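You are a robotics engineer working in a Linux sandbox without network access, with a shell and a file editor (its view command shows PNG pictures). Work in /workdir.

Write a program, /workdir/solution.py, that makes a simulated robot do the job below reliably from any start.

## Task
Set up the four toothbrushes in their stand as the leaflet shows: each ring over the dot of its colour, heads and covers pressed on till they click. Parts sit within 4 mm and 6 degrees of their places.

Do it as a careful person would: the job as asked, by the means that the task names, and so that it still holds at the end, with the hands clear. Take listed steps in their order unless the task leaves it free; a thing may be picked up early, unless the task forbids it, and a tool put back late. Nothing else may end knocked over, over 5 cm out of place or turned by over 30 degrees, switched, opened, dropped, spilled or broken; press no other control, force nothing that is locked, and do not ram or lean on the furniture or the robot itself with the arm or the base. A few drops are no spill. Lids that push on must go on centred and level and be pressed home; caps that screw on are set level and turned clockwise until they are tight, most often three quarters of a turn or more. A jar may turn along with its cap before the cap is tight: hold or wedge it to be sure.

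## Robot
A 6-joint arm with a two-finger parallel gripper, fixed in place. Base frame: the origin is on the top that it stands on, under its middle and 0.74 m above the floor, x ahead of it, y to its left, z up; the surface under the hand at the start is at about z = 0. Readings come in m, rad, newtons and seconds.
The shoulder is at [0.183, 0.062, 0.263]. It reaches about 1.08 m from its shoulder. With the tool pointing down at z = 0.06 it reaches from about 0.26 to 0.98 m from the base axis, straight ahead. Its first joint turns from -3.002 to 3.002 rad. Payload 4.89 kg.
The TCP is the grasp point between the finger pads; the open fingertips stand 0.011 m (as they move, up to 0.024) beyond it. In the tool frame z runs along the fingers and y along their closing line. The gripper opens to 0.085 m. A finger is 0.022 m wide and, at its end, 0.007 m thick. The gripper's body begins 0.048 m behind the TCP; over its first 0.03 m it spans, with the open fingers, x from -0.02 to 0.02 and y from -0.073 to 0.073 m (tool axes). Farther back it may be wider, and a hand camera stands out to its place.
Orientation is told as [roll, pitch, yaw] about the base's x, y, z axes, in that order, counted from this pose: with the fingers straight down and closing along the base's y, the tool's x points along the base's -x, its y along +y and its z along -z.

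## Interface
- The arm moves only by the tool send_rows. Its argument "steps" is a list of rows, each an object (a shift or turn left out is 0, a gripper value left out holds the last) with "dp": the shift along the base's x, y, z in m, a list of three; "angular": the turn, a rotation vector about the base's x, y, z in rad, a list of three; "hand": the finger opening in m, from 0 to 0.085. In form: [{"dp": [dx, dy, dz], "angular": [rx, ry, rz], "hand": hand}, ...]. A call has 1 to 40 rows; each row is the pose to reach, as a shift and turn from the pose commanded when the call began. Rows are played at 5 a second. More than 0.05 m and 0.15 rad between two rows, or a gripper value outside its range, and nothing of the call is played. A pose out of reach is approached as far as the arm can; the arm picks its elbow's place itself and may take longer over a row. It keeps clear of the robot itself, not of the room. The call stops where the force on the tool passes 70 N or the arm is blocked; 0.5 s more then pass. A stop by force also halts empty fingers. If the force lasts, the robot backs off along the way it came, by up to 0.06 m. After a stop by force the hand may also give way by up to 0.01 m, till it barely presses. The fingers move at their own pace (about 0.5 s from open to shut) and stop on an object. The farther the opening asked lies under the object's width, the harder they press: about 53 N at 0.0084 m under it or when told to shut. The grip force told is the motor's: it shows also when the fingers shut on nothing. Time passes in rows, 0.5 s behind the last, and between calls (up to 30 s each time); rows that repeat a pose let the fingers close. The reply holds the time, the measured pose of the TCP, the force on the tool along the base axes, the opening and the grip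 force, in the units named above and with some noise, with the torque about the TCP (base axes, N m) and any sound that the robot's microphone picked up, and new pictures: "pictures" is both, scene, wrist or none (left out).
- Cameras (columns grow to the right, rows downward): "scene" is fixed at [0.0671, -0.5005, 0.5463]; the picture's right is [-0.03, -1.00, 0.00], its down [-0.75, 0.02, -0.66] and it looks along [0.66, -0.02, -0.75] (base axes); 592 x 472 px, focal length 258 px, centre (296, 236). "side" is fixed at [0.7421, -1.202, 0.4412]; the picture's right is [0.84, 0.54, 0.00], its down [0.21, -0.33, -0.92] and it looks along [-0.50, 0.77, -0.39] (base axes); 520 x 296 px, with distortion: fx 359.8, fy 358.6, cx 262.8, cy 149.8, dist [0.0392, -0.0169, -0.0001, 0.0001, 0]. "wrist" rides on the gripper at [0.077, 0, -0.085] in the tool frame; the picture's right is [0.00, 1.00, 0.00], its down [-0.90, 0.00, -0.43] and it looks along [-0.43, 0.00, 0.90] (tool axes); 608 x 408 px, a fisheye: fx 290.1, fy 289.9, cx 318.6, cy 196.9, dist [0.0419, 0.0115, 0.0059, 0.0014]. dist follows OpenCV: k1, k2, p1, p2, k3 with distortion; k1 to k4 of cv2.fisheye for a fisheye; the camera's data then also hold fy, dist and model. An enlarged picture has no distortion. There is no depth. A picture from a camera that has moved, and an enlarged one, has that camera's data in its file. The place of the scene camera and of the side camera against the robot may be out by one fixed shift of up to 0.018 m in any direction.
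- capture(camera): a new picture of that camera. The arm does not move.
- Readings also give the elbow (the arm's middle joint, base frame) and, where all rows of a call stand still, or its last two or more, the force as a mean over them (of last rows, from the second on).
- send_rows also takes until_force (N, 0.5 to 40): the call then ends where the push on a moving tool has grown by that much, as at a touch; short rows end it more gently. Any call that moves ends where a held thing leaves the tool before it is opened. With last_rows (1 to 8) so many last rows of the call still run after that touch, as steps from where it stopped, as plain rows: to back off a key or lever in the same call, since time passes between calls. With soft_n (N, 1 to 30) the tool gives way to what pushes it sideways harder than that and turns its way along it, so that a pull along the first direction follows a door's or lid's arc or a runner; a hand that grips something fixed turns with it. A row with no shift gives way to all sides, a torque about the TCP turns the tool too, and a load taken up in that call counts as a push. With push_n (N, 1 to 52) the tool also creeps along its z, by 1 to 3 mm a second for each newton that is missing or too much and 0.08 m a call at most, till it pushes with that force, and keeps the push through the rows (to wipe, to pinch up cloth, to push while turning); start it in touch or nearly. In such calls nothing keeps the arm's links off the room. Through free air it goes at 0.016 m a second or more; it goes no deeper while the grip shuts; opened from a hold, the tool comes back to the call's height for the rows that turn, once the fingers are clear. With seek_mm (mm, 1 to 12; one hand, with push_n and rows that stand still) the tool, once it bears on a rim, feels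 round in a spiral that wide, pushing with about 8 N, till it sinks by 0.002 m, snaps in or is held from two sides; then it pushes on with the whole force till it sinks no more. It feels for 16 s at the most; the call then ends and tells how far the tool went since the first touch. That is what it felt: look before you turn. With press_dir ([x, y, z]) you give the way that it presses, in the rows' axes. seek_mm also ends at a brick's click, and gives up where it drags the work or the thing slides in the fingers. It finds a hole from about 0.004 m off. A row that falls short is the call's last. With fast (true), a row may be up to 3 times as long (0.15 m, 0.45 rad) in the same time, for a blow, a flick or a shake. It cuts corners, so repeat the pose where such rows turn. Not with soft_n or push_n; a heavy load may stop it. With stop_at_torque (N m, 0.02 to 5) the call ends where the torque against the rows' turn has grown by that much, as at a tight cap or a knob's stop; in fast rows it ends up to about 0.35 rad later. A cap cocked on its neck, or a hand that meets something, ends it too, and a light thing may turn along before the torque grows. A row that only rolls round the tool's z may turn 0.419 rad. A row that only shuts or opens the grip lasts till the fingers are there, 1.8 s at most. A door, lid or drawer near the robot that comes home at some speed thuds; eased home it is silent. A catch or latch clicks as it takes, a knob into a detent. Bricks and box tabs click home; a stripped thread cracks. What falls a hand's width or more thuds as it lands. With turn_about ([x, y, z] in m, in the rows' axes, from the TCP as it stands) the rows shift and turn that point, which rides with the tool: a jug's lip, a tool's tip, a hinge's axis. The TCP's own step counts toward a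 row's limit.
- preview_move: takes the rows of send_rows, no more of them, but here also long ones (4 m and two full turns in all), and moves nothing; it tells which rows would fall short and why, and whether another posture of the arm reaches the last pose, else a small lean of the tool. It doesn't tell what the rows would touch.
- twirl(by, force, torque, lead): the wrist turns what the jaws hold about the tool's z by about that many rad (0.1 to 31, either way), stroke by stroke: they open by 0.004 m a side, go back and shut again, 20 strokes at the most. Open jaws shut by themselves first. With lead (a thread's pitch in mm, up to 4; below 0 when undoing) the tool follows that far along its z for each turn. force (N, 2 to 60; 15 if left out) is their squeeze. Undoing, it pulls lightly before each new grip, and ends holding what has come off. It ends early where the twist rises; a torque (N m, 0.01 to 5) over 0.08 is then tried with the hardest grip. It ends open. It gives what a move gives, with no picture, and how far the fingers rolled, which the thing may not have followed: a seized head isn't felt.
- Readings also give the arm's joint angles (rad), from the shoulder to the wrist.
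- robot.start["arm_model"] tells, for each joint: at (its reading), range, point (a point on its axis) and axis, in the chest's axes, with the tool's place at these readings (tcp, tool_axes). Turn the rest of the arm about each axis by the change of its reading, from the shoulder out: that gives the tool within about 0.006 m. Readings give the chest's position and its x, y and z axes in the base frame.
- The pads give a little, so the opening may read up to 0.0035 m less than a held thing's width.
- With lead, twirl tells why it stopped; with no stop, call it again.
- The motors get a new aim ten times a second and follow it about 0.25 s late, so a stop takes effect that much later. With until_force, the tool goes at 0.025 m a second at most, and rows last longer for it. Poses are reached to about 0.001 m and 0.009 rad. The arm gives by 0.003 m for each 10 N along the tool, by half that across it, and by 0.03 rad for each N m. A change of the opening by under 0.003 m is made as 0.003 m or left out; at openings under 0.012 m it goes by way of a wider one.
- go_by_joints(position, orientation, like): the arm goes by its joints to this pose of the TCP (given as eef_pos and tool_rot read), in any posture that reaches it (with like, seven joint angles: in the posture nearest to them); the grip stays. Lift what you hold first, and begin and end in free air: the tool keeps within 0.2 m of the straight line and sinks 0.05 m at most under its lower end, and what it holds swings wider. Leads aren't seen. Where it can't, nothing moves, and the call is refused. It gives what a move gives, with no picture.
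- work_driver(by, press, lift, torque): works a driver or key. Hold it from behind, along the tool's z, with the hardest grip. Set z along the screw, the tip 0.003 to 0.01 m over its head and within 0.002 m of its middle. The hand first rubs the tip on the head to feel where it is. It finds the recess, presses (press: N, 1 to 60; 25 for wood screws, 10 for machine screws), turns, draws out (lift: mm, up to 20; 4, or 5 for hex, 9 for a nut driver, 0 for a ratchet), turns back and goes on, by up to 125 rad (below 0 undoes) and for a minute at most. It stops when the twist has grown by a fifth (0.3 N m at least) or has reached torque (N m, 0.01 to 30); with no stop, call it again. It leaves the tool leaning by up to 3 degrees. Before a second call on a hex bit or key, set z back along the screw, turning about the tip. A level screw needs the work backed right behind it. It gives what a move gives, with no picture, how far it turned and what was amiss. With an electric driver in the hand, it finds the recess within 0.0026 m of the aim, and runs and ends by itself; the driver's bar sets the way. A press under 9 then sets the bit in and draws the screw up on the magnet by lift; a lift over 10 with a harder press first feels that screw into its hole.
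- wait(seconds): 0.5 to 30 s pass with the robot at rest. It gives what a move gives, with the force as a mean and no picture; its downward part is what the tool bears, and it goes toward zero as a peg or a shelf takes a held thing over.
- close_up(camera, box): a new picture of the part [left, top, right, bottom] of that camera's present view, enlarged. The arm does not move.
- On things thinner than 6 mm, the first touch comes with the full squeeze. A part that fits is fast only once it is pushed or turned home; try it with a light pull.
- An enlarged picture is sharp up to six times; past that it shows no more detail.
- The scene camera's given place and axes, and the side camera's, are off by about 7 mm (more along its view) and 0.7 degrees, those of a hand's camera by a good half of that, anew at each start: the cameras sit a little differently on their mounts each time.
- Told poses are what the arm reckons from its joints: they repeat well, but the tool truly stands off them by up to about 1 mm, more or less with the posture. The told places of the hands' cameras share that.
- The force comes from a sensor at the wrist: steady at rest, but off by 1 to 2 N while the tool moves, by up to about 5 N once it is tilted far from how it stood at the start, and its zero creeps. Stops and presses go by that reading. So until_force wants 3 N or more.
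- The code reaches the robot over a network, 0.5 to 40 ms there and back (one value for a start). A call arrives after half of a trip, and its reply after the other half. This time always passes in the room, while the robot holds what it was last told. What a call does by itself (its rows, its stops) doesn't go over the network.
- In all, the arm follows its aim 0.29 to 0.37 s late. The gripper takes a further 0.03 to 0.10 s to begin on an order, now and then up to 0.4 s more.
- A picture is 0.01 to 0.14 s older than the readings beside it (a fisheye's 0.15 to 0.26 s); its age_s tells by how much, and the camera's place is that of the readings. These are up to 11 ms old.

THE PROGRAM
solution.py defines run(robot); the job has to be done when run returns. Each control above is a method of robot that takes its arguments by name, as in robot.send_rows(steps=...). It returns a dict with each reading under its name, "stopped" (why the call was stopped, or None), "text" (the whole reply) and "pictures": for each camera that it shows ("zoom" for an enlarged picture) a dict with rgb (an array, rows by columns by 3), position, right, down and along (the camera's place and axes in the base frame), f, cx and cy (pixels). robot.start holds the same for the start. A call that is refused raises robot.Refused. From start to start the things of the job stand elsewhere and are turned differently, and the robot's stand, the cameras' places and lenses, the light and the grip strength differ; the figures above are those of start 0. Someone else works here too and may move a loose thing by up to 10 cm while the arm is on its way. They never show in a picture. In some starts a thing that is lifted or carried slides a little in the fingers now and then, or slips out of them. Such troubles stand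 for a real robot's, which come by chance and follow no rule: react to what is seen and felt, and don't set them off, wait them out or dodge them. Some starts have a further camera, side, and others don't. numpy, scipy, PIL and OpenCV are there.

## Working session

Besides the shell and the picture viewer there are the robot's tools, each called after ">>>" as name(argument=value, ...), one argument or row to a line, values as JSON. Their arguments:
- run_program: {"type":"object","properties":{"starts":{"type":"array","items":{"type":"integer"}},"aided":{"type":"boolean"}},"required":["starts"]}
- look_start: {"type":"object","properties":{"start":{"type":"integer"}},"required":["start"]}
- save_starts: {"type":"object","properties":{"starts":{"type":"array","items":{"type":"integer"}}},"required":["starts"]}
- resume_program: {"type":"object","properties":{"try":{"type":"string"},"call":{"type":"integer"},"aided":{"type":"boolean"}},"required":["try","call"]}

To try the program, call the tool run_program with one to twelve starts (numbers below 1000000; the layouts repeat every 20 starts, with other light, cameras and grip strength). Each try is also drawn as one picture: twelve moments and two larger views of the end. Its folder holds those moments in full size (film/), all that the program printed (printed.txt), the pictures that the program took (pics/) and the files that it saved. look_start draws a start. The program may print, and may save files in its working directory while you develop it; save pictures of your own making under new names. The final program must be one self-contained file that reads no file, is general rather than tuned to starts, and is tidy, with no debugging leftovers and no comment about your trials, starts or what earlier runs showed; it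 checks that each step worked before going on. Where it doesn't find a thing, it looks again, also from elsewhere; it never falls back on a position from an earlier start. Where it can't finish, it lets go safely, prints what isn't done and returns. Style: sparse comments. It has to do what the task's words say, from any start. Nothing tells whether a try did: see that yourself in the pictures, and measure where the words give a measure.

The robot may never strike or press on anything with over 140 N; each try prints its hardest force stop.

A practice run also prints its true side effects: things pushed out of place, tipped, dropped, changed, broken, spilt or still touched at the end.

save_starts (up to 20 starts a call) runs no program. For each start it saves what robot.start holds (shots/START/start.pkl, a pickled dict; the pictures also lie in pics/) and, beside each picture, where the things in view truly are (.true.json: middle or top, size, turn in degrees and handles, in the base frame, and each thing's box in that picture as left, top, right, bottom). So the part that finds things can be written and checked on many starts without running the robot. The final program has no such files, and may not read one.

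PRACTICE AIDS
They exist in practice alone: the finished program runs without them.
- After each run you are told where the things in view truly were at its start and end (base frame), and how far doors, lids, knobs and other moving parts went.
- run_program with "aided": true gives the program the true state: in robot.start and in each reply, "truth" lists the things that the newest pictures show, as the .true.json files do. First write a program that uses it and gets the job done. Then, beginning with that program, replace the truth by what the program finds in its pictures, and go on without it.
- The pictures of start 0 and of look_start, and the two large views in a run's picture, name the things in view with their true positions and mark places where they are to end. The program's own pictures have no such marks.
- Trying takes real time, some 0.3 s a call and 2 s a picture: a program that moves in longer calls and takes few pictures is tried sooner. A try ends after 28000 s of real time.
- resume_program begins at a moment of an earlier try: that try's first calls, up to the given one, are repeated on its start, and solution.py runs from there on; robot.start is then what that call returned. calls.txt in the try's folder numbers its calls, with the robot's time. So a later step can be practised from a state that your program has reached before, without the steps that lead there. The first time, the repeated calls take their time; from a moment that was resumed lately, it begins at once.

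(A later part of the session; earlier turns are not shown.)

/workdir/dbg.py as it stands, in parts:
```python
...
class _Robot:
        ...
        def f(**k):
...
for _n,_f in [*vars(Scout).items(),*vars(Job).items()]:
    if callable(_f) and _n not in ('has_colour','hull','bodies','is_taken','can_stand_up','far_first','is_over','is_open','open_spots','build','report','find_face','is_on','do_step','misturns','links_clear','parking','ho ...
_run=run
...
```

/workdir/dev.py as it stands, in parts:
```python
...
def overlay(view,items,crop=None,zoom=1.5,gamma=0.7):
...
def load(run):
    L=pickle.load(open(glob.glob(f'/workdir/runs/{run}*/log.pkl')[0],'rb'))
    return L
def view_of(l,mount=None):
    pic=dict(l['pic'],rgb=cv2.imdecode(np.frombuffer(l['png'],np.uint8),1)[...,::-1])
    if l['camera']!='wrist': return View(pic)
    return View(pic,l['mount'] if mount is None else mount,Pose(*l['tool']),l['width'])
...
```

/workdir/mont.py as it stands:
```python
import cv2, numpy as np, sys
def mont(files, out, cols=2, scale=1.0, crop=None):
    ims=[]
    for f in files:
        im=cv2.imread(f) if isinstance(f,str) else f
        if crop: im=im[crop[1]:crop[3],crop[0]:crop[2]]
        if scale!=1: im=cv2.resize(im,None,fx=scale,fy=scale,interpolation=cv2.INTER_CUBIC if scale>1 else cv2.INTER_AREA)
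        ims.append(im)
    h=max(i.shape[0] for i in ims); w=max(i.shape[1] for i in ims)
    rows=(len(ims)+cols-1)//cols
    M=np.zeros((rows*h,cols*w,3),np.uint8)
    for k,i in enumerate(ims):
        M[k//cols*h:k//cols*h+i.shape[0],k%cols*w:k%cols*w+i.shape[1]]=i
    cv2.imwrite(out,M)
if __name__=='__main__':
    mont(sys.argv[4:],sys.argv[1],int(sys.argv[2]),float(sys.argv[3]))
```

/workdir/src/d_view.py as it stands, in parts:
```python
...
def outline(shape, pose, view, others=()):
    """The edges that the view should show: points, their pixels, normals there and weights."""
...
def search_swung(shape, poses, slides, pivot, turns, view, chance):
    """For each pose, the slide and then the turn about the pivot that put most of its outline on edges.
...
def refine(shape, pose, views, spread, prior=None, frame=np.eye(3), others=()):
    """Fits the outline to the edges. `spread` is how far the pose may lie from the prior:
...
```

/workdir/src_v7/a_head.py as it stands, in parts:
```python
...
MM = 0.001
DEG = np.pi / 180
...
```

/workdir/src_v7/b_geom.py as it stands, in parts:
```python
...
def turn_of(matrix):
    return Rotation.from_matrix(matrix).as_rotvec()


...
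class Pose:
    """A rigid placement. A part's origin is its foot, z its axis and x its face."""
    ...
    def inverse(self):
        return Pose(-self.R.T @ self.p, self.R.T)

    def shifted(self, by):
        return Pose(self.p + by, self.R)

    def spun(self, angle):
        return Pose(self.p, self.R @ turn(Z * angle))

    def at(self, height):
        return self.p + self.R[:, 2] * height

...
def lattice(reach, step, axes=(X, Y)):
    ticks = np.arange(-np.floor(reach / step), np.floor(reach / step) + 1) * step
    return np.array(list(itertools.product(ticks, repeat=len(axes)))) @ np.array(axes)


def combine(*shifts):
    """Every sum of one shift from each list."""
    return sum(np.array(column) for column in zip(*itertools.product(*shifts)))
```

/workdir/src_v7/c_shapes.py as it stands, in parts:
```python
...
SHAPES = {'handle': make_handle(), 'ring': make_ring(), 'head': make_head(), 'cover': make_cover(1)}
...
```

```bash
cd /workdir && sed -i "s/not in ('has_colour',/not in ('held_guesses','has_colour',/" dbg.py; F='held_guesses|^ *\[|generator'; grep -vE "$F" runs/061_start8/trace.txt | grep -E "stopped" | grep -v "changed by as much" | cut -c1-170; n=$(grep -vE "$F" runs/061_start8/trace.txt | grep -nE "stopped" | grep -v "changed by as much" | head -1 | cut -d: -f1); grep -vE "$F" runs/061_start8/trace.txt | sed -n "$((n-14)),$((n+12))p" | cut -c1-150; echo =====; grep -vE "$F" runs/061_start5/trace.txt | awk '$1>=350 && $1<=379' | cut -c1-140
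```

```text
122       . 3 rows [ 373.6 -700.5   36.5] F [0.3 0.6 2.2] w 12.3  stopped in row 1: the force on the tool passed its limit at 70 N (the 
117    > fit_on greenring 2
117     > pick greenring
117      > plan_grip greenring
117       = grip [ 0.   0.  25.6] [180.   0.   0.]
118      . 15 rows [ 372.8 -700.    69.8] F [0.  0.1 0.5] w 28.3  
118      > confirm greenring
118       > locate greenring
119        picture 35
119        fit ring [ 373.6 -700.     4.4] yaw -0.0 tilt 0.0 share 0.79 | err [0.6 0.  0.5] yaw -0.0 (tilt 0)
119        = True
119      LET GO slide ring 4.5 mm spin -0 tilt 0.0
119      > grasp greenring
120       . 1 rows [ 373.8 -700.    74.7] F [ 0.2 -0.2  0.1] w 28.3  
121       . 10 rows [ 373.7 -700.2   34. ] F [0.4 0.2 0.5] w 28.3  
122       . 3 rows [ 373.6 -700.5   36.5] F [0.3 0.6 2.2] w 12.3  stopped in row 1: the force on the tool passed its limit at 70 N (the 
123       . 3 rows [ 373.6 -700.5   36.5] F [0.6 0.  0.2] w 28.3  
123       ! Trouble('the fingers did not close on it')
123      ! Trouble('the fingers did not close on it')
123     ! Trouble('the fingers did not close on it')
123    > recover greenring 2 the fingers did not close on it
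124     . 6 rows [ 374.1 -700.9  241.6] F [ 0.   0.2 -0.5] w 28.3  
124     > review
125      . 23 rows [ 428.8 -503.3  253.2] F [0.7 0.2 0.5] w 85.1  
126      . 6 rows [ 435.1 -481.6  253.7] F [ 0.  -0.1  0.7] w 85.1  
127      picture 36
127      > fit_slab <<run_path>.Shape object at 0x7f57eb172a50> 
127       fit stand [ 393.9 -481.5   -1.1] yaw 35.7 tilt 0.0 share 0.87 | err [-0.1 -0.5 -1.1] yaw -0.3 (tilt 0)
=====
350       . 3 rows [ 371.8 -169.8   42.8] F [-0.4  0.3  0.1] w 13.3  
350     > put head 0
351      . 6 rows [ 372.  -169.9  114. ] F [-0.6  0.8  0.1] w 13.3  
351      > carry head 0
351       > best_turn head
351        = 0.0000
352       . 16 rows [ 384.7 -621.2  253.5] F [-0.7  0.6  0.4] w 13.3  
353       . 5 rows [ 385.1 -621.   215.5] F [-0.4  0.2  0.6] w 13.3  
354       picture 99
354       > see_held 
354        fit head [ 386.5 -619.5  182.7] yaw -35.4 tilt 0.4 share 0.29 | err [0.4 1.3 5.4] yaw 7.6 (tilt 4)
354        fit head [ 386.5 -619.5  182.7] yaw -34.7 tilt 0.4 share 0.31 | err [0.4 1.3 5.4] yaw 8.3 (tilt 4)
354        fit head [ 386.6 -619.5  182.7] yaw -39.6 tilt 0.4 share 0.27 | err [0.4 1.3 5.5] yaw 3.4 (tilt 4)
354        fit head [ 381.4 -622.3  172.6] yaw -22.0 tilt 0.2 share 0.34 | err [-4.7 -1.3 -4.7] yaw 21.0 (tilt 4)
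354        fit head [ 381.3 -622.4  172.4] yaw -17.8 tilt 0.1 share 0.34 | err [-4.7 -1.4 -4.8] yaw 25.2 (tilt 4)
354        fit head [ 381.7 -622.2  173.1] yaw -26.5 tilt 0.3 share 0.37 | err [-4.5 -1.2 -4.1] yaw 16.5 (tilt 4)
354        fit head [ 379.8 -622.9  170.5] yaw -73.3 tilt 11.3 share 0.43 | err [-0.4  0.8 -7.3] yaw -30.3 (tilt 4)
354        fit head [ 379.9 -622.9  170.5] yaw -65.2 tilt 11.2 share 0.50 | err [-0.4  1.  -7.4] yaw -22.2 (tilt 4)
354        fit head [ 380.  -622.8  170.9] yaw -77.6 tilt 11.3 share 0.38 | err [-0.2  1.  -7. ] yaw -34.6 (tilt 4)
354        fit head [ 379.3 -623.1  169.5] yaw -71.9 tilt 10.8 share 0.47 | err [-1.1  0.4 -8.4] yaw -28.9 (tilt 4)
354        fit head [ 379.6 -623.   170.1] yaw -64.4 tilt 11.0 share 0.48 | err [-0.8  0.8 -7.8] yaw -21.4 (tilt 4)
354        fit head [ 379.4 -623.   169.7] yaw -74.9 tilt 10.9 share 0.40 | err [-1.   0.6 -8.1] yaw -31.9 (tilt 4)
354        = 0.0369
354       > see_target head 0 
354        fit handle [ 383.9 -620.     7.4] yaw -22.9 tilt 0.1 share 0.69 | err [ 0.   1.8 -1.1] yaw 0.1 (tilt 0)
354        = [-1.1  0.5  0. ]
354       > best_turn head
354        = 0.0000
355       . 13 rows [ 384.9 -623.6  233.3] F [-0.5  1.1 -0.2] w 13.3  
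356       picture 100
356       > see_held 
356        fit head [ 385.8 -620.3  188.2] yaw -22.6 tilt 0.1 share 0.63 | err [-0.1  2.7 -7. ] yaw -22.6 (tilt 8)
356        fit head [ 385.8 -620.3  188.3] yaw -22.4 tilt 0.1 share 0.62 | err [-0.1  2.7 -7. ] yaw -22.4 (tilt 8)
356        fit head [ 385.9 -620.2  188.6] yaw -30.2 tilt 0.2 share 0.52 | err [-0.   2.8 -6.6] yaw -30.2 (tilt 8)
356        = 0.0006
356       > see_target head 0 
356        fit handle [ 383.9 -620.9    7.4] yaw -22.9 tilt 0.0 share 0.65 | err [-0.2  1.2 -1.1] yaw 0.1 (tilt 0)
356        = [-1.4  0.1  0. ]
356       = [ 383.8 -620.8  134.4] yaw -22.3 tilt 0.0
356      > enter head
357       . 3 rows [ 382.8 -624.3  200.9] F [-0.6  0.8  0.6] w 13.3  
358       . 2 rows [ 383.  -624.5  201.9] F [-0.4  1.1  0.1] w 13.3  
359       . 2 rows [ 382.7 -624.5  202.9] F [-0.8  0.9 -0.4] w 13.3  
360       . 2 rows [ 382.6 -624.6  196.5] F [-1.   1.1  0.5] w 13.3  
361       . 2 rows [ 382.8 -624.4  193.8] F [-0.2  0.9  0.3] w 13.3  
361       = True
361     > face head
362      picture 101
362      > see_held 
362       fit head [ 385.1 -618.5  148.5] yaw -27.5 tilt 0.9 share 0.40 | err [ 1.   4.  -6.8] yaw -28.5 (tilt 8)
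362       fit head [ 385.1 -618.6  149.2] yaw -27.9 tilt 0.8 share 0.36 | err [ 1.1  3.9 -6. ] yaw -28.9 (tilt 8)
362       fit head [ 385.1 -618.5  148.4] yaw -27.6 tilt 0.9 share 0.40 | err [ 1.   4.  -6.8] yaw -28.6 (tilt 8)
362       fit head [ 383.2 -621.7  134.9] yaw -27.6 tilt 0.6 share 0.43 | err [ -0.9   1.  -20.3] yaw -28.6 (tilt 8)
362       fit head [ 383.3 -621.7  135. ] yaw -23.2 tilt 1.0 share 0.49 | err [ -0.6   0.8 -20.2] yaw -24.2 (tilt 8)
362       fit head [ 383.2 -622.   134.7] yaw -43.3 tilt 0.4 share 0.45 | err [ -0.7   0.8 -20.5] yaw -44.3 (tilt 8)
362       fit head [ 383.3 -622.4  134.2] yaw -33.3 tilt 2.7 share 0.43 | err [ -0.4   2.1 -21.1] yaw -34.3 (tilt 8)
362       fit head [ 383.3 -622.1  134.2] yaw -33.3 tilt 2.6 share 0.44 | err [ -0.4   2.3 -21.1] yaw -34.3 (tilt 8)
362       fit head [ 383.3 -622.3  134.3] yaw -35.3 tilt 2.7 share 0.44 | err [ -0.5   2.2 -21. ] yaw -36.3 (tilt 8)
362       fit head [ 383.3 -622.4  134.1] yaw -33.3 tilt 2.7 share 0.42 | err [ -0.4   2.1 -21.1] yaw -34.3 (tilt 8)
362       fit head [ 383.4 -622.3  134.4] yaw -26.4 tilt 2.9 share 0.45 | err [ -0.3   2.3 -20.9] yaw -27.4 (tilt 8)
362       fit head [ 383.4 -622.2  134.6] yaw -35.2 tilt 2.8 share 0.43 | err [ -0.4   2.4 -20.6] yaw -36.2 (tilt 8)
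362       = 0.0144
362      = True
362     > press head
363      . 2 rows [ 382.7 -625.2  193. ] F [-0.6  1.4  7.8] w 13.3  
364      . 2 rows [ 382.3 -625.2  193. ] F [-0.2  1.7 14.4] w 13.3  
365      . 2 rows [ 382.9 -625.9  193.5] F [-1.2  2.2 22.7] w 13.3  
366      . 2 rows [ 382.5 -627.1  193.4] F [-0.6  3.7 30.9] w 13.3  
367      . 2 rows [ 382.4 -626.8  191.6] F [-0.6  3.  35.6] w 13.3  
368      . 2 rows [ 383.1 -627.9  186.6] F [ 0.   1.2 34.6] w 12.9  
369      . 2 rows [ 383.5 -627.8  184.3] F [-0.6  1.  38.2] w 12.9  
370      . 2 rows [ 382.1 -624.3  184.7] F [-0.5  0.5  0.6] w 12.9  
370     > release
371      NEW sonic brush head [ 369. -728.   10.] -92.0 94
371      . 3 rows [ 382.1 -624.4  184.7] F [-0.3  0.7  0.3] w 23.8 thud 
372      . 5 rows [ 381.9 -624.   256.3] F [-0.8  0.8  0.2] w 23.8  
372     > check_handle 0
372      > locate handle None
373       picture 102
373       fit handle [ 384.4 -620.9    7.4] yaw -22.9 tilt 0.1 share 0.79 | err [-0.8  1.1 -1.1] yaw 1.1 (tilt 0)
373       button None 
373       = True
373      > locate handle 2.7416
374       . 20 rows [ 389.7 -628.9  222.7] F [-0.8  0.7  0.1] w 84.6  
375       . 3 rows [ 390.8 -627.8  207.7] F [0.1 0.4 0.3] w 84.6  
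376       picture 103
376       fit handle [ 384.2 -621.     7.4] yaw -23.1 tilt 0.0 share 0.78 | err [-0.8  1.  -1.1] yaw 0.9 (tilt 0)
376       button -23.1 err 0.9
376       = True
376     > confirm head
376      > locate head
377       picture 104
377       fit head [ 384.2 -621.   117.4] yaw -31.7 tilt 0.2 share 0.04 | err [-24.9 -54.1 -17.9] yaw -8.7 (tilt 0)
377       fit head [ 384.2 -621.   117.4] yaw -29.3 tilt 0.2 share 0.03 | err [-24.9 -54.1 -17.9] yaw -6.3 (tilt 0)
377       fit head [ 384.2 -621.   117.4] yaw -31.7 tilt 0.2 share 0.04 | err [-24.9 -54.1 -17.9] yaw -8.7 (tilt 0)
377       fit head [ 384.3 -621.   115.6] yaw 110.4 tilt 0.3 share 0.04 | err [-24.6 -53.9 -19.6] yaw 133.4 (tilt 0)
377       fit head [ 384.3 -621.   115.6] yaw 109.9 tilt 0.3 share 0.04 | err [-24.6 -53.9 -19.6] yaw 132.9 (tilt 0)
377       fit head [ 384.3 -621.   115.6] yaw 110.1 tilt 0.3 share 0.05 | err [-24.6 -53.9 -19.6] yaw 133.1 (tilt 0)
377       = False
377      > locate head 3.2220
378       . 13 rows [ 391.1 -620.7  285.5] F [-0.4  0.6 -0.4] w 84.6  
379       picture 105
379       fit head [ 384.2 -621.   117.6] yaw -11.7 tilt 0.2 share 0.06 | err [-24.8 -53.8 -17.6] yaw 11.3 (tilt 0)
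379       fit head [ 384.2 -620.9  117.6] yaw -13.0 tilt 0.3 share 0.06 | err [-24.8 -53.7 -17.7] yaw 10.0 (tilt 0)
379       fit head [ 384.2 -620.9  117.7] yaw -14.6 tilt 0.1 share 0.07 | err [-24.8 -53.9 -17.5] yaw 8.4 (tilt 0)
379       fit head [ 384.2 -620.6  111.9] yaw -7.0 tilt 0.4 share 0.10 | err [-24.9 -53.4 -23.4] yaw 16.0 (tilt 0)
379       fit head [ 384.2 -620.8  110.6] yaw -0.6 tilt 0.5 share 0.09 | err [-24.8 -53.5 -24.7] yaw 22.4 (tilt 0)
379       fit head [ 384.2 -620.8  111.1] yaw -5.2 tilt 0.3 share 0.08 | err [-24.8 -53.7 -24.1] yaw 17.8 (tilt 0)
379       = False
379      ! Trouble('it is not where it was')
379     ! Trouble('it is not where it was')
379    > recover head 0 it is not where it was
379     > review
```

```bash
cd /workdir && grep -vE 'held_guesses|^ *\[|generator' runs/061_start5/trace.txt | awk '$1>=344 && $1<=350' | grep -E "grip|LET|fit" | cut -c1-140; python3 - <<'E'
from dev import *
L=load('061_start5'); ims=[]; S=SHAPES['head']
for i in (99,100,101):
    v=view_of(L[i]); n,p,R,q=max([f for f in L[i]['fits'] if f[0]=='head'],key=lambda f:f[3]); ims.append(overlay(v,[(S,Pose(p,R))],None,zoom=1.0))
mont(ims,'v/a.png',3)
E
```

```text
344       fit head [ 407.8 -565.6  135.1] yaw -22.7 tilt 0.2 share 0.79 | err [-1.2  1.4 -0.1] yaw 0.3 (tilt 0)
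344       fit head [ 407.8 -565.6  135.1] yaw -22.7 tilt 0.2 share 0.79 | err [-1.2  1.4 -0.1] yaw 0.3 (tilt 0)
344       fit head [ 407.8 -565.7  135.1] yaw -22.7 tilt 0.2 share 0.79 | err [-1.2  1.4 -0.1] yaw 0.3 (tilt 0)
344    > fit_on head 0
344      > plan_grip head
344       = grip [ 0.   0.  32.5] [-135.    0.    0.]
347        fit head [ 372.3 -168.8    4.4] yaw 0.5 tilt 0.4 share 0.74 | err [-1.5  1.3  0.1] yaw 0.5 (tilt 0)
347        fit head [ 372.3 -168.8    4.4] yaw 0.4 tilt 0.4 share 0.75 | err [-1.5  1.3  0.1] yaw 0.4 (tilt 0)
347        fit head [ 372.3 -168.8    4.4] yaw 0.5 tilt 0.4 share 0.75 | err [-1.5  1.3  0.1] yaw 0.5 (tilt 0)
347      LET GO slide head 6.1 mm spin 20 tilt 3.7
```

View /workdir/v/a.png

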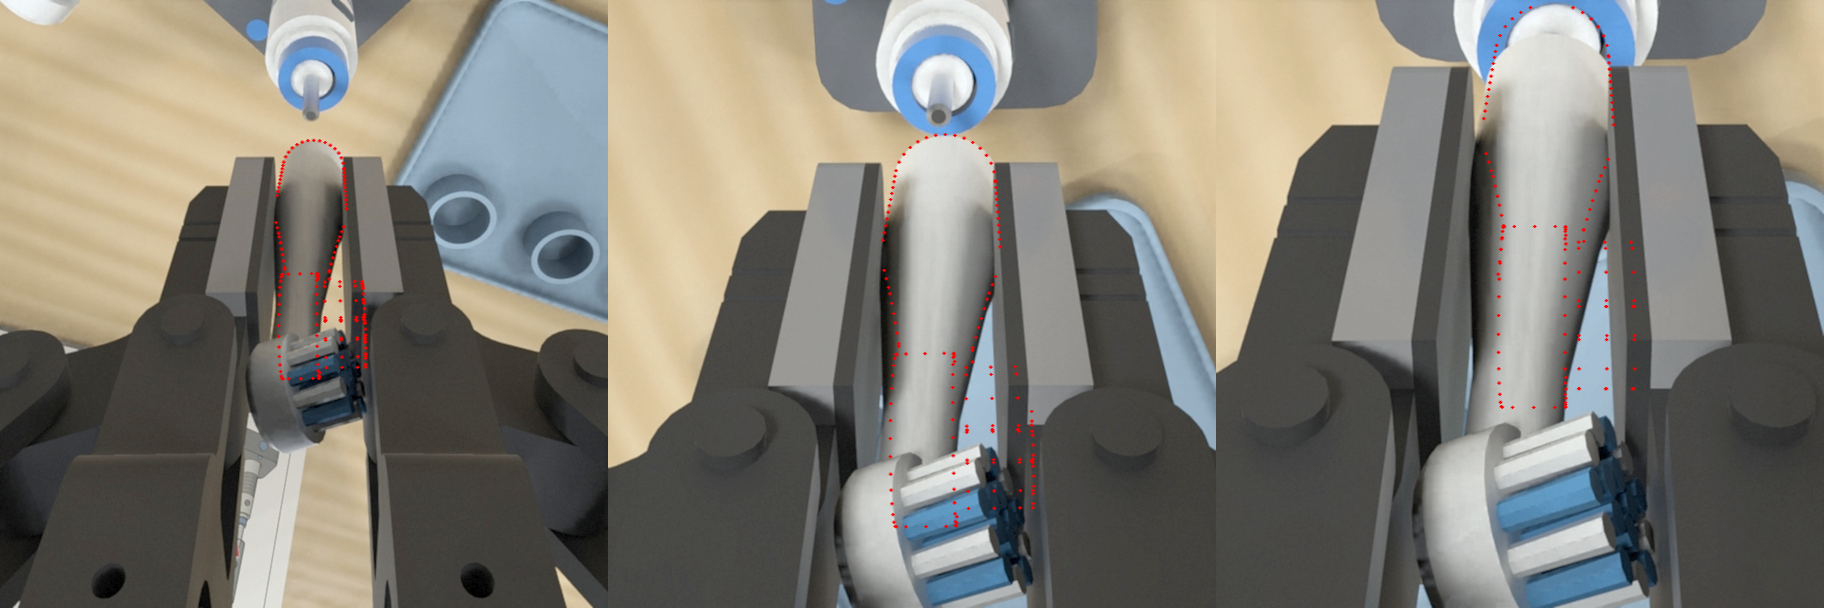

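```bash
cd /workdir && cat > r5.py <<'E'
from dev import *
L=load('061_start5'); S=SHAPES['head']; ims=[]
for i in (99,100,101):
    l=L[i]; v=view_of(l); tool=v.tool; before=tool@Pose(*L[99]['held'][1:])
    frame = np.array([np.cross(tool.R[:, 1], before.R[:, 2]), tool.R[:, 1], before.R[:, 2]]).T; res=[]
    for a in range(-36,1,4):
      for y in (-1,-0.5,0,0.5,1):
        p=search_swung(S,[before.shifted(-5*MM*frame[:,2]+y*MM*frame[:,1]).spun(a*DEG)],lattice(6*MM,1.2*MM,frame.T[2:]),before.at(0.0155),combine(lattice(8*DEG,DEG,frame.T[1:2]),lattice(8*DEG,0.8*DEG,frame.T[:1])),v,0.4)[0]
        o,sh=refine(S,p,[v],(0.002,0.001,0.002,0.01,0.02,0.2),frame=frame); W=outline(S,o,v)[3].sum(); res.append(((sh-0.4)*W,sh,W,a,y,o))
    res.sort(key=lambda r:-r[0])
    for e,sh,W,a,y,o in res[:4]: h=tool.inverse()@o; print(i,'%.1f %.2f %.0f'%(e,sh,W),a,y,h.p*1000,h.R[:,2]/DEG,'spin %.1f'%(turn_of(before.R.T@o.R)[2]/DEG))
    n,p,R,q=max([f for f in l['fits'] if f[0]=='head'],key=lambda f:f[3]); print('   logged',q,outline(S,Pose(p,R),v)[3].sum())
    ims.append(overlay(v,[(S,res[0][-1])],None,zoom=1.0))
mont(ims,'v/a.png',3)
E
python3 r5.py
```

```text
99 47.1 0.58 256 -12 0 [-1.94  0.15 38.76] [  3.92  -2.71 -57.1 ] spin -19.1
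99 42.7 0.57 258 -16 -1 [-1.85  0.11 38.54] [  4.   -2.6 -57.1] spin -18.6
99 36.1 0.54 254 -24 -1 [-2.37  0.07 39.48] [  3.57  -2.52 -57.13] spin -20.9
99 30.5 0.52 258 -12 -1 [-2.15  0.07 39.05] [  3.92  -2.56 -57.1 ] spin -17.2
   logged 0.496996642276338 211.5
100 66.9 0.69 234 -24 -1 [-1.69  0.42 38.11] [  4.2   -2.52 -57.09] spin -19.6
100 66.0 0.68 234 -16 0.5 [-1.85  0.44 38.46] [  3.99  -2.53 -57.1 ] spin -19.5
100 65.2 0.68 234 -20 -0.5 [-1.9   0.41 38.54] [  3.95  -2.49 -57.1 ] spin -19.3
100 54.4 0.64 224 -16 -1 [-1.24 -0.38 37.95] [  3.87  -1.72 -57.14] spin -19.3
   logged 0.6290838781125254 203.5
101 48.0 0.63 210 -16 -1 [ 0.33 -0.52 41.39] [ -0.97  -1.29 -57.27] spin -19.0
101 34.7 0.55 229 -20 -0.5 [ 0.01  0.3  39.14] [  1.37  -2.23 -57.24] spin -19.0
101 34.1 0.57 200 -24 -0.5 [ 1.2 -0.4 39.4] [ -1.66  -1.21 -57.26] spin -21.3
101 34.1 0.55 228 -20 -1 [ 0.49  0.15 39.05] [  0.98  -2.03 -57.25] spin -18.3
   logged 0.49085435620317697 196.5
```

```bash
cd /workdir && ls && md5sum solution.py solution_v7_plain.py && wc -l src/*.py && diff -r src_v7 src | head -300
```

```text
aided.py
base.py
be.py
bt.py
bt2.py
bt3.py
bt4.py
bt5.py
bt6.py
build.py
cal.py
ct.py
ct2.py
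cv1.py
d1.py
d2.py
d3.py
d4.py
dbg.py
dev.py
dims.py
dt.py
dt2.py
dt3.py
e1.py
e2.py
e3.py
e4.py
ed.py
ends.py
ev.sh
geo.py
go.sh
gs.py
hd_eval.py
hd_make.py
hd_show.py
he.py
held.py
hy.py
hy2.py
lf.py
lf2.py
lf3.py
lp.py
lt.py
lt2.py
mc.py
mc2.py
mont.py
pics
pk.py
plan.py
prof.py
pv.py
r342.py
r342b.py
r342c.py
r342d.py
r342e.py
r342f.py
r342g.py
r5.py
rt.py
runs
sh.py
shots
sl.py
solution.py
solution_v4_plain.py
solution_v5_plain.py
solution_v6_plain.py
solution_v7_plain.py
sp.py
src
src_v1
src_v2
src_v3
src_v4
src_v5
src_v6
src_v7
src_v7a
start0
summ.py
t1.py
t10.py
t11.py
t12.py
t2.py
t3.py
t4.py
t5.py
t6.py
t7.py
t8.py
t9.py
tab.py
tl.py
tr.sh
trace.txt
tv.py
unused.py
v
vis.py
x1.py
x2.py
x_cfg.py
x_dist.py
x_drop.py
x_hand.py
x_prev.py
x_quick.py
x_slide.py
x_survey.py
x_two.py
2455639fb67a49daa7d9be239ae551d7  solution.py
3f66389e34153d57d52ba5757a335eeb  solution_v7_plain.py
   15 src/a_head.py
   87 src/b_geom.py
  120 src/c_shapes.py
  236 src/d_view.py
   57 src/e_room.py
  171 src/f_arm.py
  171 src/g_find.py
 1119 src/h_job.py
 1976 total
diff -r src_v7/d_view.py src/d_view.py
177a178,192
> def search_swung(shape, poses, slides, pivot, turns, view, chance):
>     """For each pose, the slide and then the turn about the pivot that put most of its outline on edges.
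>     The best come first; `chance` is the share that a wrong outline may get."""
>     found, swings = [], Rotation.from_rotvec(-turns).as_matrix()[:, None]
>     for pose in poses:
>         points, _, normals, weights = outline(shape, pose, view)
>         if len(points) >= 12:
>             pixels = view.project((points + slides[:, None] - pivot) @ swings + pivot)
>             clarity, _ = edge_strength(view, pixels, normals, max(1.0, 0.4 * MM * view.scale(pivot)))
>             scores = (clarity - chance) @ weights
>             i, k = np.unravel_index(scores.argmax(), scores.shape)
>             found.append((pose.shifted(slides[k]).swung(pivot, turns[i]), scores[i, k]))
>     return [pose for pose, _ in sorted(found, key=lambda fit: -fit[1])]
> 
> 
diff -r src_v7/h_job.py src/h_job.py
39c39
<                  slack=0.014, tiers=((0.009, 0.066),), good_fit=0.52, least_fit=0.4, lying_fit=0.36,
---
>                  slack=0.014, tiers=((0.009, 0.066),), good_fit=0.56, least_fit=0.4, lying_fit=0.36,
642a643,657
>     def held_guesses(self, before, frame, view):
>         """Rough poses of the held part: as it was, shifted between the pads, and slid and swung in them."""
>         part, (ahead, across, along) = self.held, frame.T[:, None]
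>         for reach, slide in ((2, 0), (4, 14)):
>             shifts = combine(lattice(reach * MM, 0.6 * MM, ahead), lattice(1.5 * MM, 0.5 * MM, across),
>                              lattice(slide * MM, 2 * MM, along))
>             yield search(part.shape, [before], shifts, [view], 0.5 * MM)[0]
>         height = (part.kind.low + part.kind.high) / 2
>         step = min(0.7 * MM / max(height, part.shape.length - height), 2 * DEG)
>         turns = combine(lattice(12 * DEG, step, across), lattice(4 * DEG, step, ahead))
>         spins = np.arange(-42, 43, 6) * DEG if part.name == 'head' else [0]
>         poses = [before.shifted(-5 * MM * along[0]).spun(a) for a in spins]
>         yield from search_swung(part.shape, poses, lattice(10 * MM, 1.2 * MM, along), before.at(height), turns,
>                                 view, part.kind.least_fit)[:2]
> 
646c661
<         before = tool @ self.in_hand
---
>         before, fits = tool @ self.in_hand, []
649,658c664,668
<         across = lattice(1.5 * MM, 0.5 * MM, frame.T[1:2])
<         fits = []
<         for tilt, reach, slide in ((0, 2, 0), (0, 4, 14), *((tilt, 3, 8) for tilt in (3, -3, 7, -7, 12, -12))):
<             shifts = combine(across, lattice(reach * MM, 0.6 * MM, frame.T[:1]),
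<                              lattice(slide * MM, 2 * MM, frame.T[2:]))
<             start = before.swung(tool.at(0.012), tool.R[:, 1] * tilt * DEG)
<             pose, _ = search(part.shape, [start], shifts, [view], 0.5 * MM)
<             fits.append(best_fit(refine(part.shape, spun, [view], spread, frame=frame)
<                                  for spun in likely_spins(part.shape, pose, [view], 48 * DEG)))
<             if fits[-1][1] > part.kind.good_fit:
---
>         for guess in self.held_guesses(before, frame, view):
>             pose, share = best_fit(refine(part.shape, spun, [view], spread, frame=frame)
>                                    for spun in likely_spins(part.shape, guess, [view], 12 * DEG))
>             fits.append((pose, (share - part.kind.least_fit) * outline(part.shape, pose, view)[3].sum()))
>             if share > part.kind.good_fit:
660,661c670,671
<         pose, share = best_fit(fits)
<         if share < part.kind.least_fit:
---
>         pose, evidence = best_fit(fits)
>         if evidence <= 0:
886c896
<                 break
---
>                 return goal.shifted(off)
889c899
<         return goal.shifted(off)
---
>         raise Trouble('it does not sit firmly in the fingers')
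938c948,952
<             angle = wrap(self.stand.yaw - (self.arm.tool @ self.in_hand).yaw)
---
>             held = self.arm.tool @ self.in_hand
>             if np.linalg.norm((held.p - self.home(part, part.place).p)[:2]) > 0.005:
>                 part.place = None
>                 raise Trouble('it missed its place')
>             angle = wrap(self.stand.yaw - held.yaw)
```

```bash
cd /workdir; cat r5.py; cat hd_eval.py
```

```text
from dev import *
L=load('061_start5'); S=SHAPES['head']; ims=[]
for i in (99,100,101):
    l=L[i]; v=view_of(l); tool=v.tool; before=tool@Pose(*L[99]['held'][1:])
    frame = np.array([np.cross(tool.R[:, 1], before.R[:, 2]), tool.R[:, 1], before.R[:, 2]]).T; res=[]
    for a in range(-36,1,4):
      for y in (-1,-0.5,0,0.5,1):
        p=search_swung(S,[before.shifted(-5*MM*frame[:,2]+y*MM*frame[:,1]).spun(a*DEG)],lattice(6*MM,1.2*MM,frame.T[2:]),before.at(0.0155),combine(lattice(8*DEG,DEG,frame.T[1:2]),lattice(8*DEG,0.8*DEG,frame.T[:1])),v,0.4)[0]
        o,sh=refine(S,p,[v],(0.002,0.001,0.002,0.01,0.02,0.2),frame=frame); W=outline(S,o,v)[3].sum(); res.append(((sh-0.4)*W,sh,W,a,y,o))
    res.sort(key=lambda r:-r[0])
    for e,sh,W,a,y,o in res[:4]: h=tool.inverse()@o; print(i,'%.1f %.2f %.0f'%(e,sh,W),a,y,h.p*1000,h.R[:,2]/DEG,'spin %.1f'%(turn_of(before.R.T@o.R)[2]/DEG))
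    n,p,R,q=max([f for f in l['fits'] if f[0]=='head'],key=lambda f:f[3]); print('   logged',q,outline(S,Pose(p,R),v)[3].sum())
    ims.append(overlay(v,[(S,res[0][-1])],None,zoom=1.0))
mont(ims,'v/a.png',3)
import os; os.environ['OMP_NUM_THREADS']=os.environ['OPENBLAS_NUM_THREADS']='1'
from dev import *
import dev,sys,types,time
from multiprocessing import Pool
cv2.setNumThreads(1)
name=sys.argv[1]; tag=sys.argv[2]; mode=sys.argv[3] if sys.argv[3:] else ''; every=int(sys.argv[4]) if sys.argv[4:] else 1
D=pickle.load(open(f'/tmp/held_{name}.pkl','rb'))
if os.environ.get('NEW'): dev.os=os; exec(open(os.environ['NEW']).read(),vars(dev))
old=dev.refine; shares=[]
def r(*a,**k): o=old(*a,**k); shares.append(o[1]); return o
dev.refine=r
def one(k):
    l=D[k]; v=view_of(l); j=Job.__new__(Job); j.arm=types.SimpleNamespace(tool=v.tool); j.held=Part(name,None); j.in_hand=Pose(*l['held'][1:])
    rng=np.random.default_rng(k)
    if mode:
        p=v.tool@j.in_hand
        if 's' in mode: p=p.spun(rng.uniform(-30,30)*DEG)
        if 'z' in mode: p=p.shifted(p.R[:,2]*rng.uniform(0,5 if name=='ring' else 12)*MM)
        if 't' in mode: p=p.swung(v.tool.at(0.012),v.tool.R[:,1]*rng.uniform(-6,6)*DEG)
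        if 'r' in mode: p=p.swung(v.tool.at(0.012),v.tool.R[:,0]*rng.uniform(-3.5,3.5)*DEG)
        if 'n' in mode: p=p.shifted(rng.normal(0,0.7,3)*MM).swung(v.tool.at(0.012),rng.normal(0,0.6,3)*DEG)
        j.in_hand=v.tool.inverse()@p
    j.taken=j.in_hand
    shares.clear(); t=time.process_time(); m=j.see_held(v); t=time.process_time()-t
    pose=v.tool@j.in_hand; x=l['truth']; e=(pose.at(j.held.shape.length/2)-x['centre'])*1000
    return [k,*e,wrap(pose.yaw+np.pi/2-x['yaw']*DEG)/DEG,pose.tilt/DEG,x['tilt'],max(shares),len(shares),-1 if m is None else m*1000,t]
ids=range(0,len(D),every)
if mode:
    R0=np.load(f'/tmp/hd_{name}_old_.npy'); ids=[k for k in ids if 0<=R0[k,9]<4 and (abs(R0[k,4])<3 or not KINDS[name].faced) and R0[k,6]<3 and np.linalg.norm(R0[k,1:4])<3]
with Pool(2) as p: R=np.array(p.map(one,ids,4))
np.save(f'/tmp/hd_{name}_{tag}_{mode}.npy',R)
bad=(np.linalg.norm(R[:,1:4],axis=1)>3.5)|(np.abs(R[:,5]-np.minimum(R[:,6],180-R[:,6]))>3)|((np.abs(R[:,4])>7)&KINDS[name].faced)
print(tag,mode,len(R),'bad',bad.sum(),'unseen',(R[:,9]<0).sum(),'share q',np.quantile(R[:,7],[.01,.05,.25,.5]),'yaw |.| q',np.quantile(np.abs(R[:,4]),[.5,.9,.99]),'time',R[:,10].mean())
for row in R[bad][:int(os.environ.get("ROWS",14))]: print(D[int(row[0])]['run'],D[int(row[0])]['i'],row)
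```

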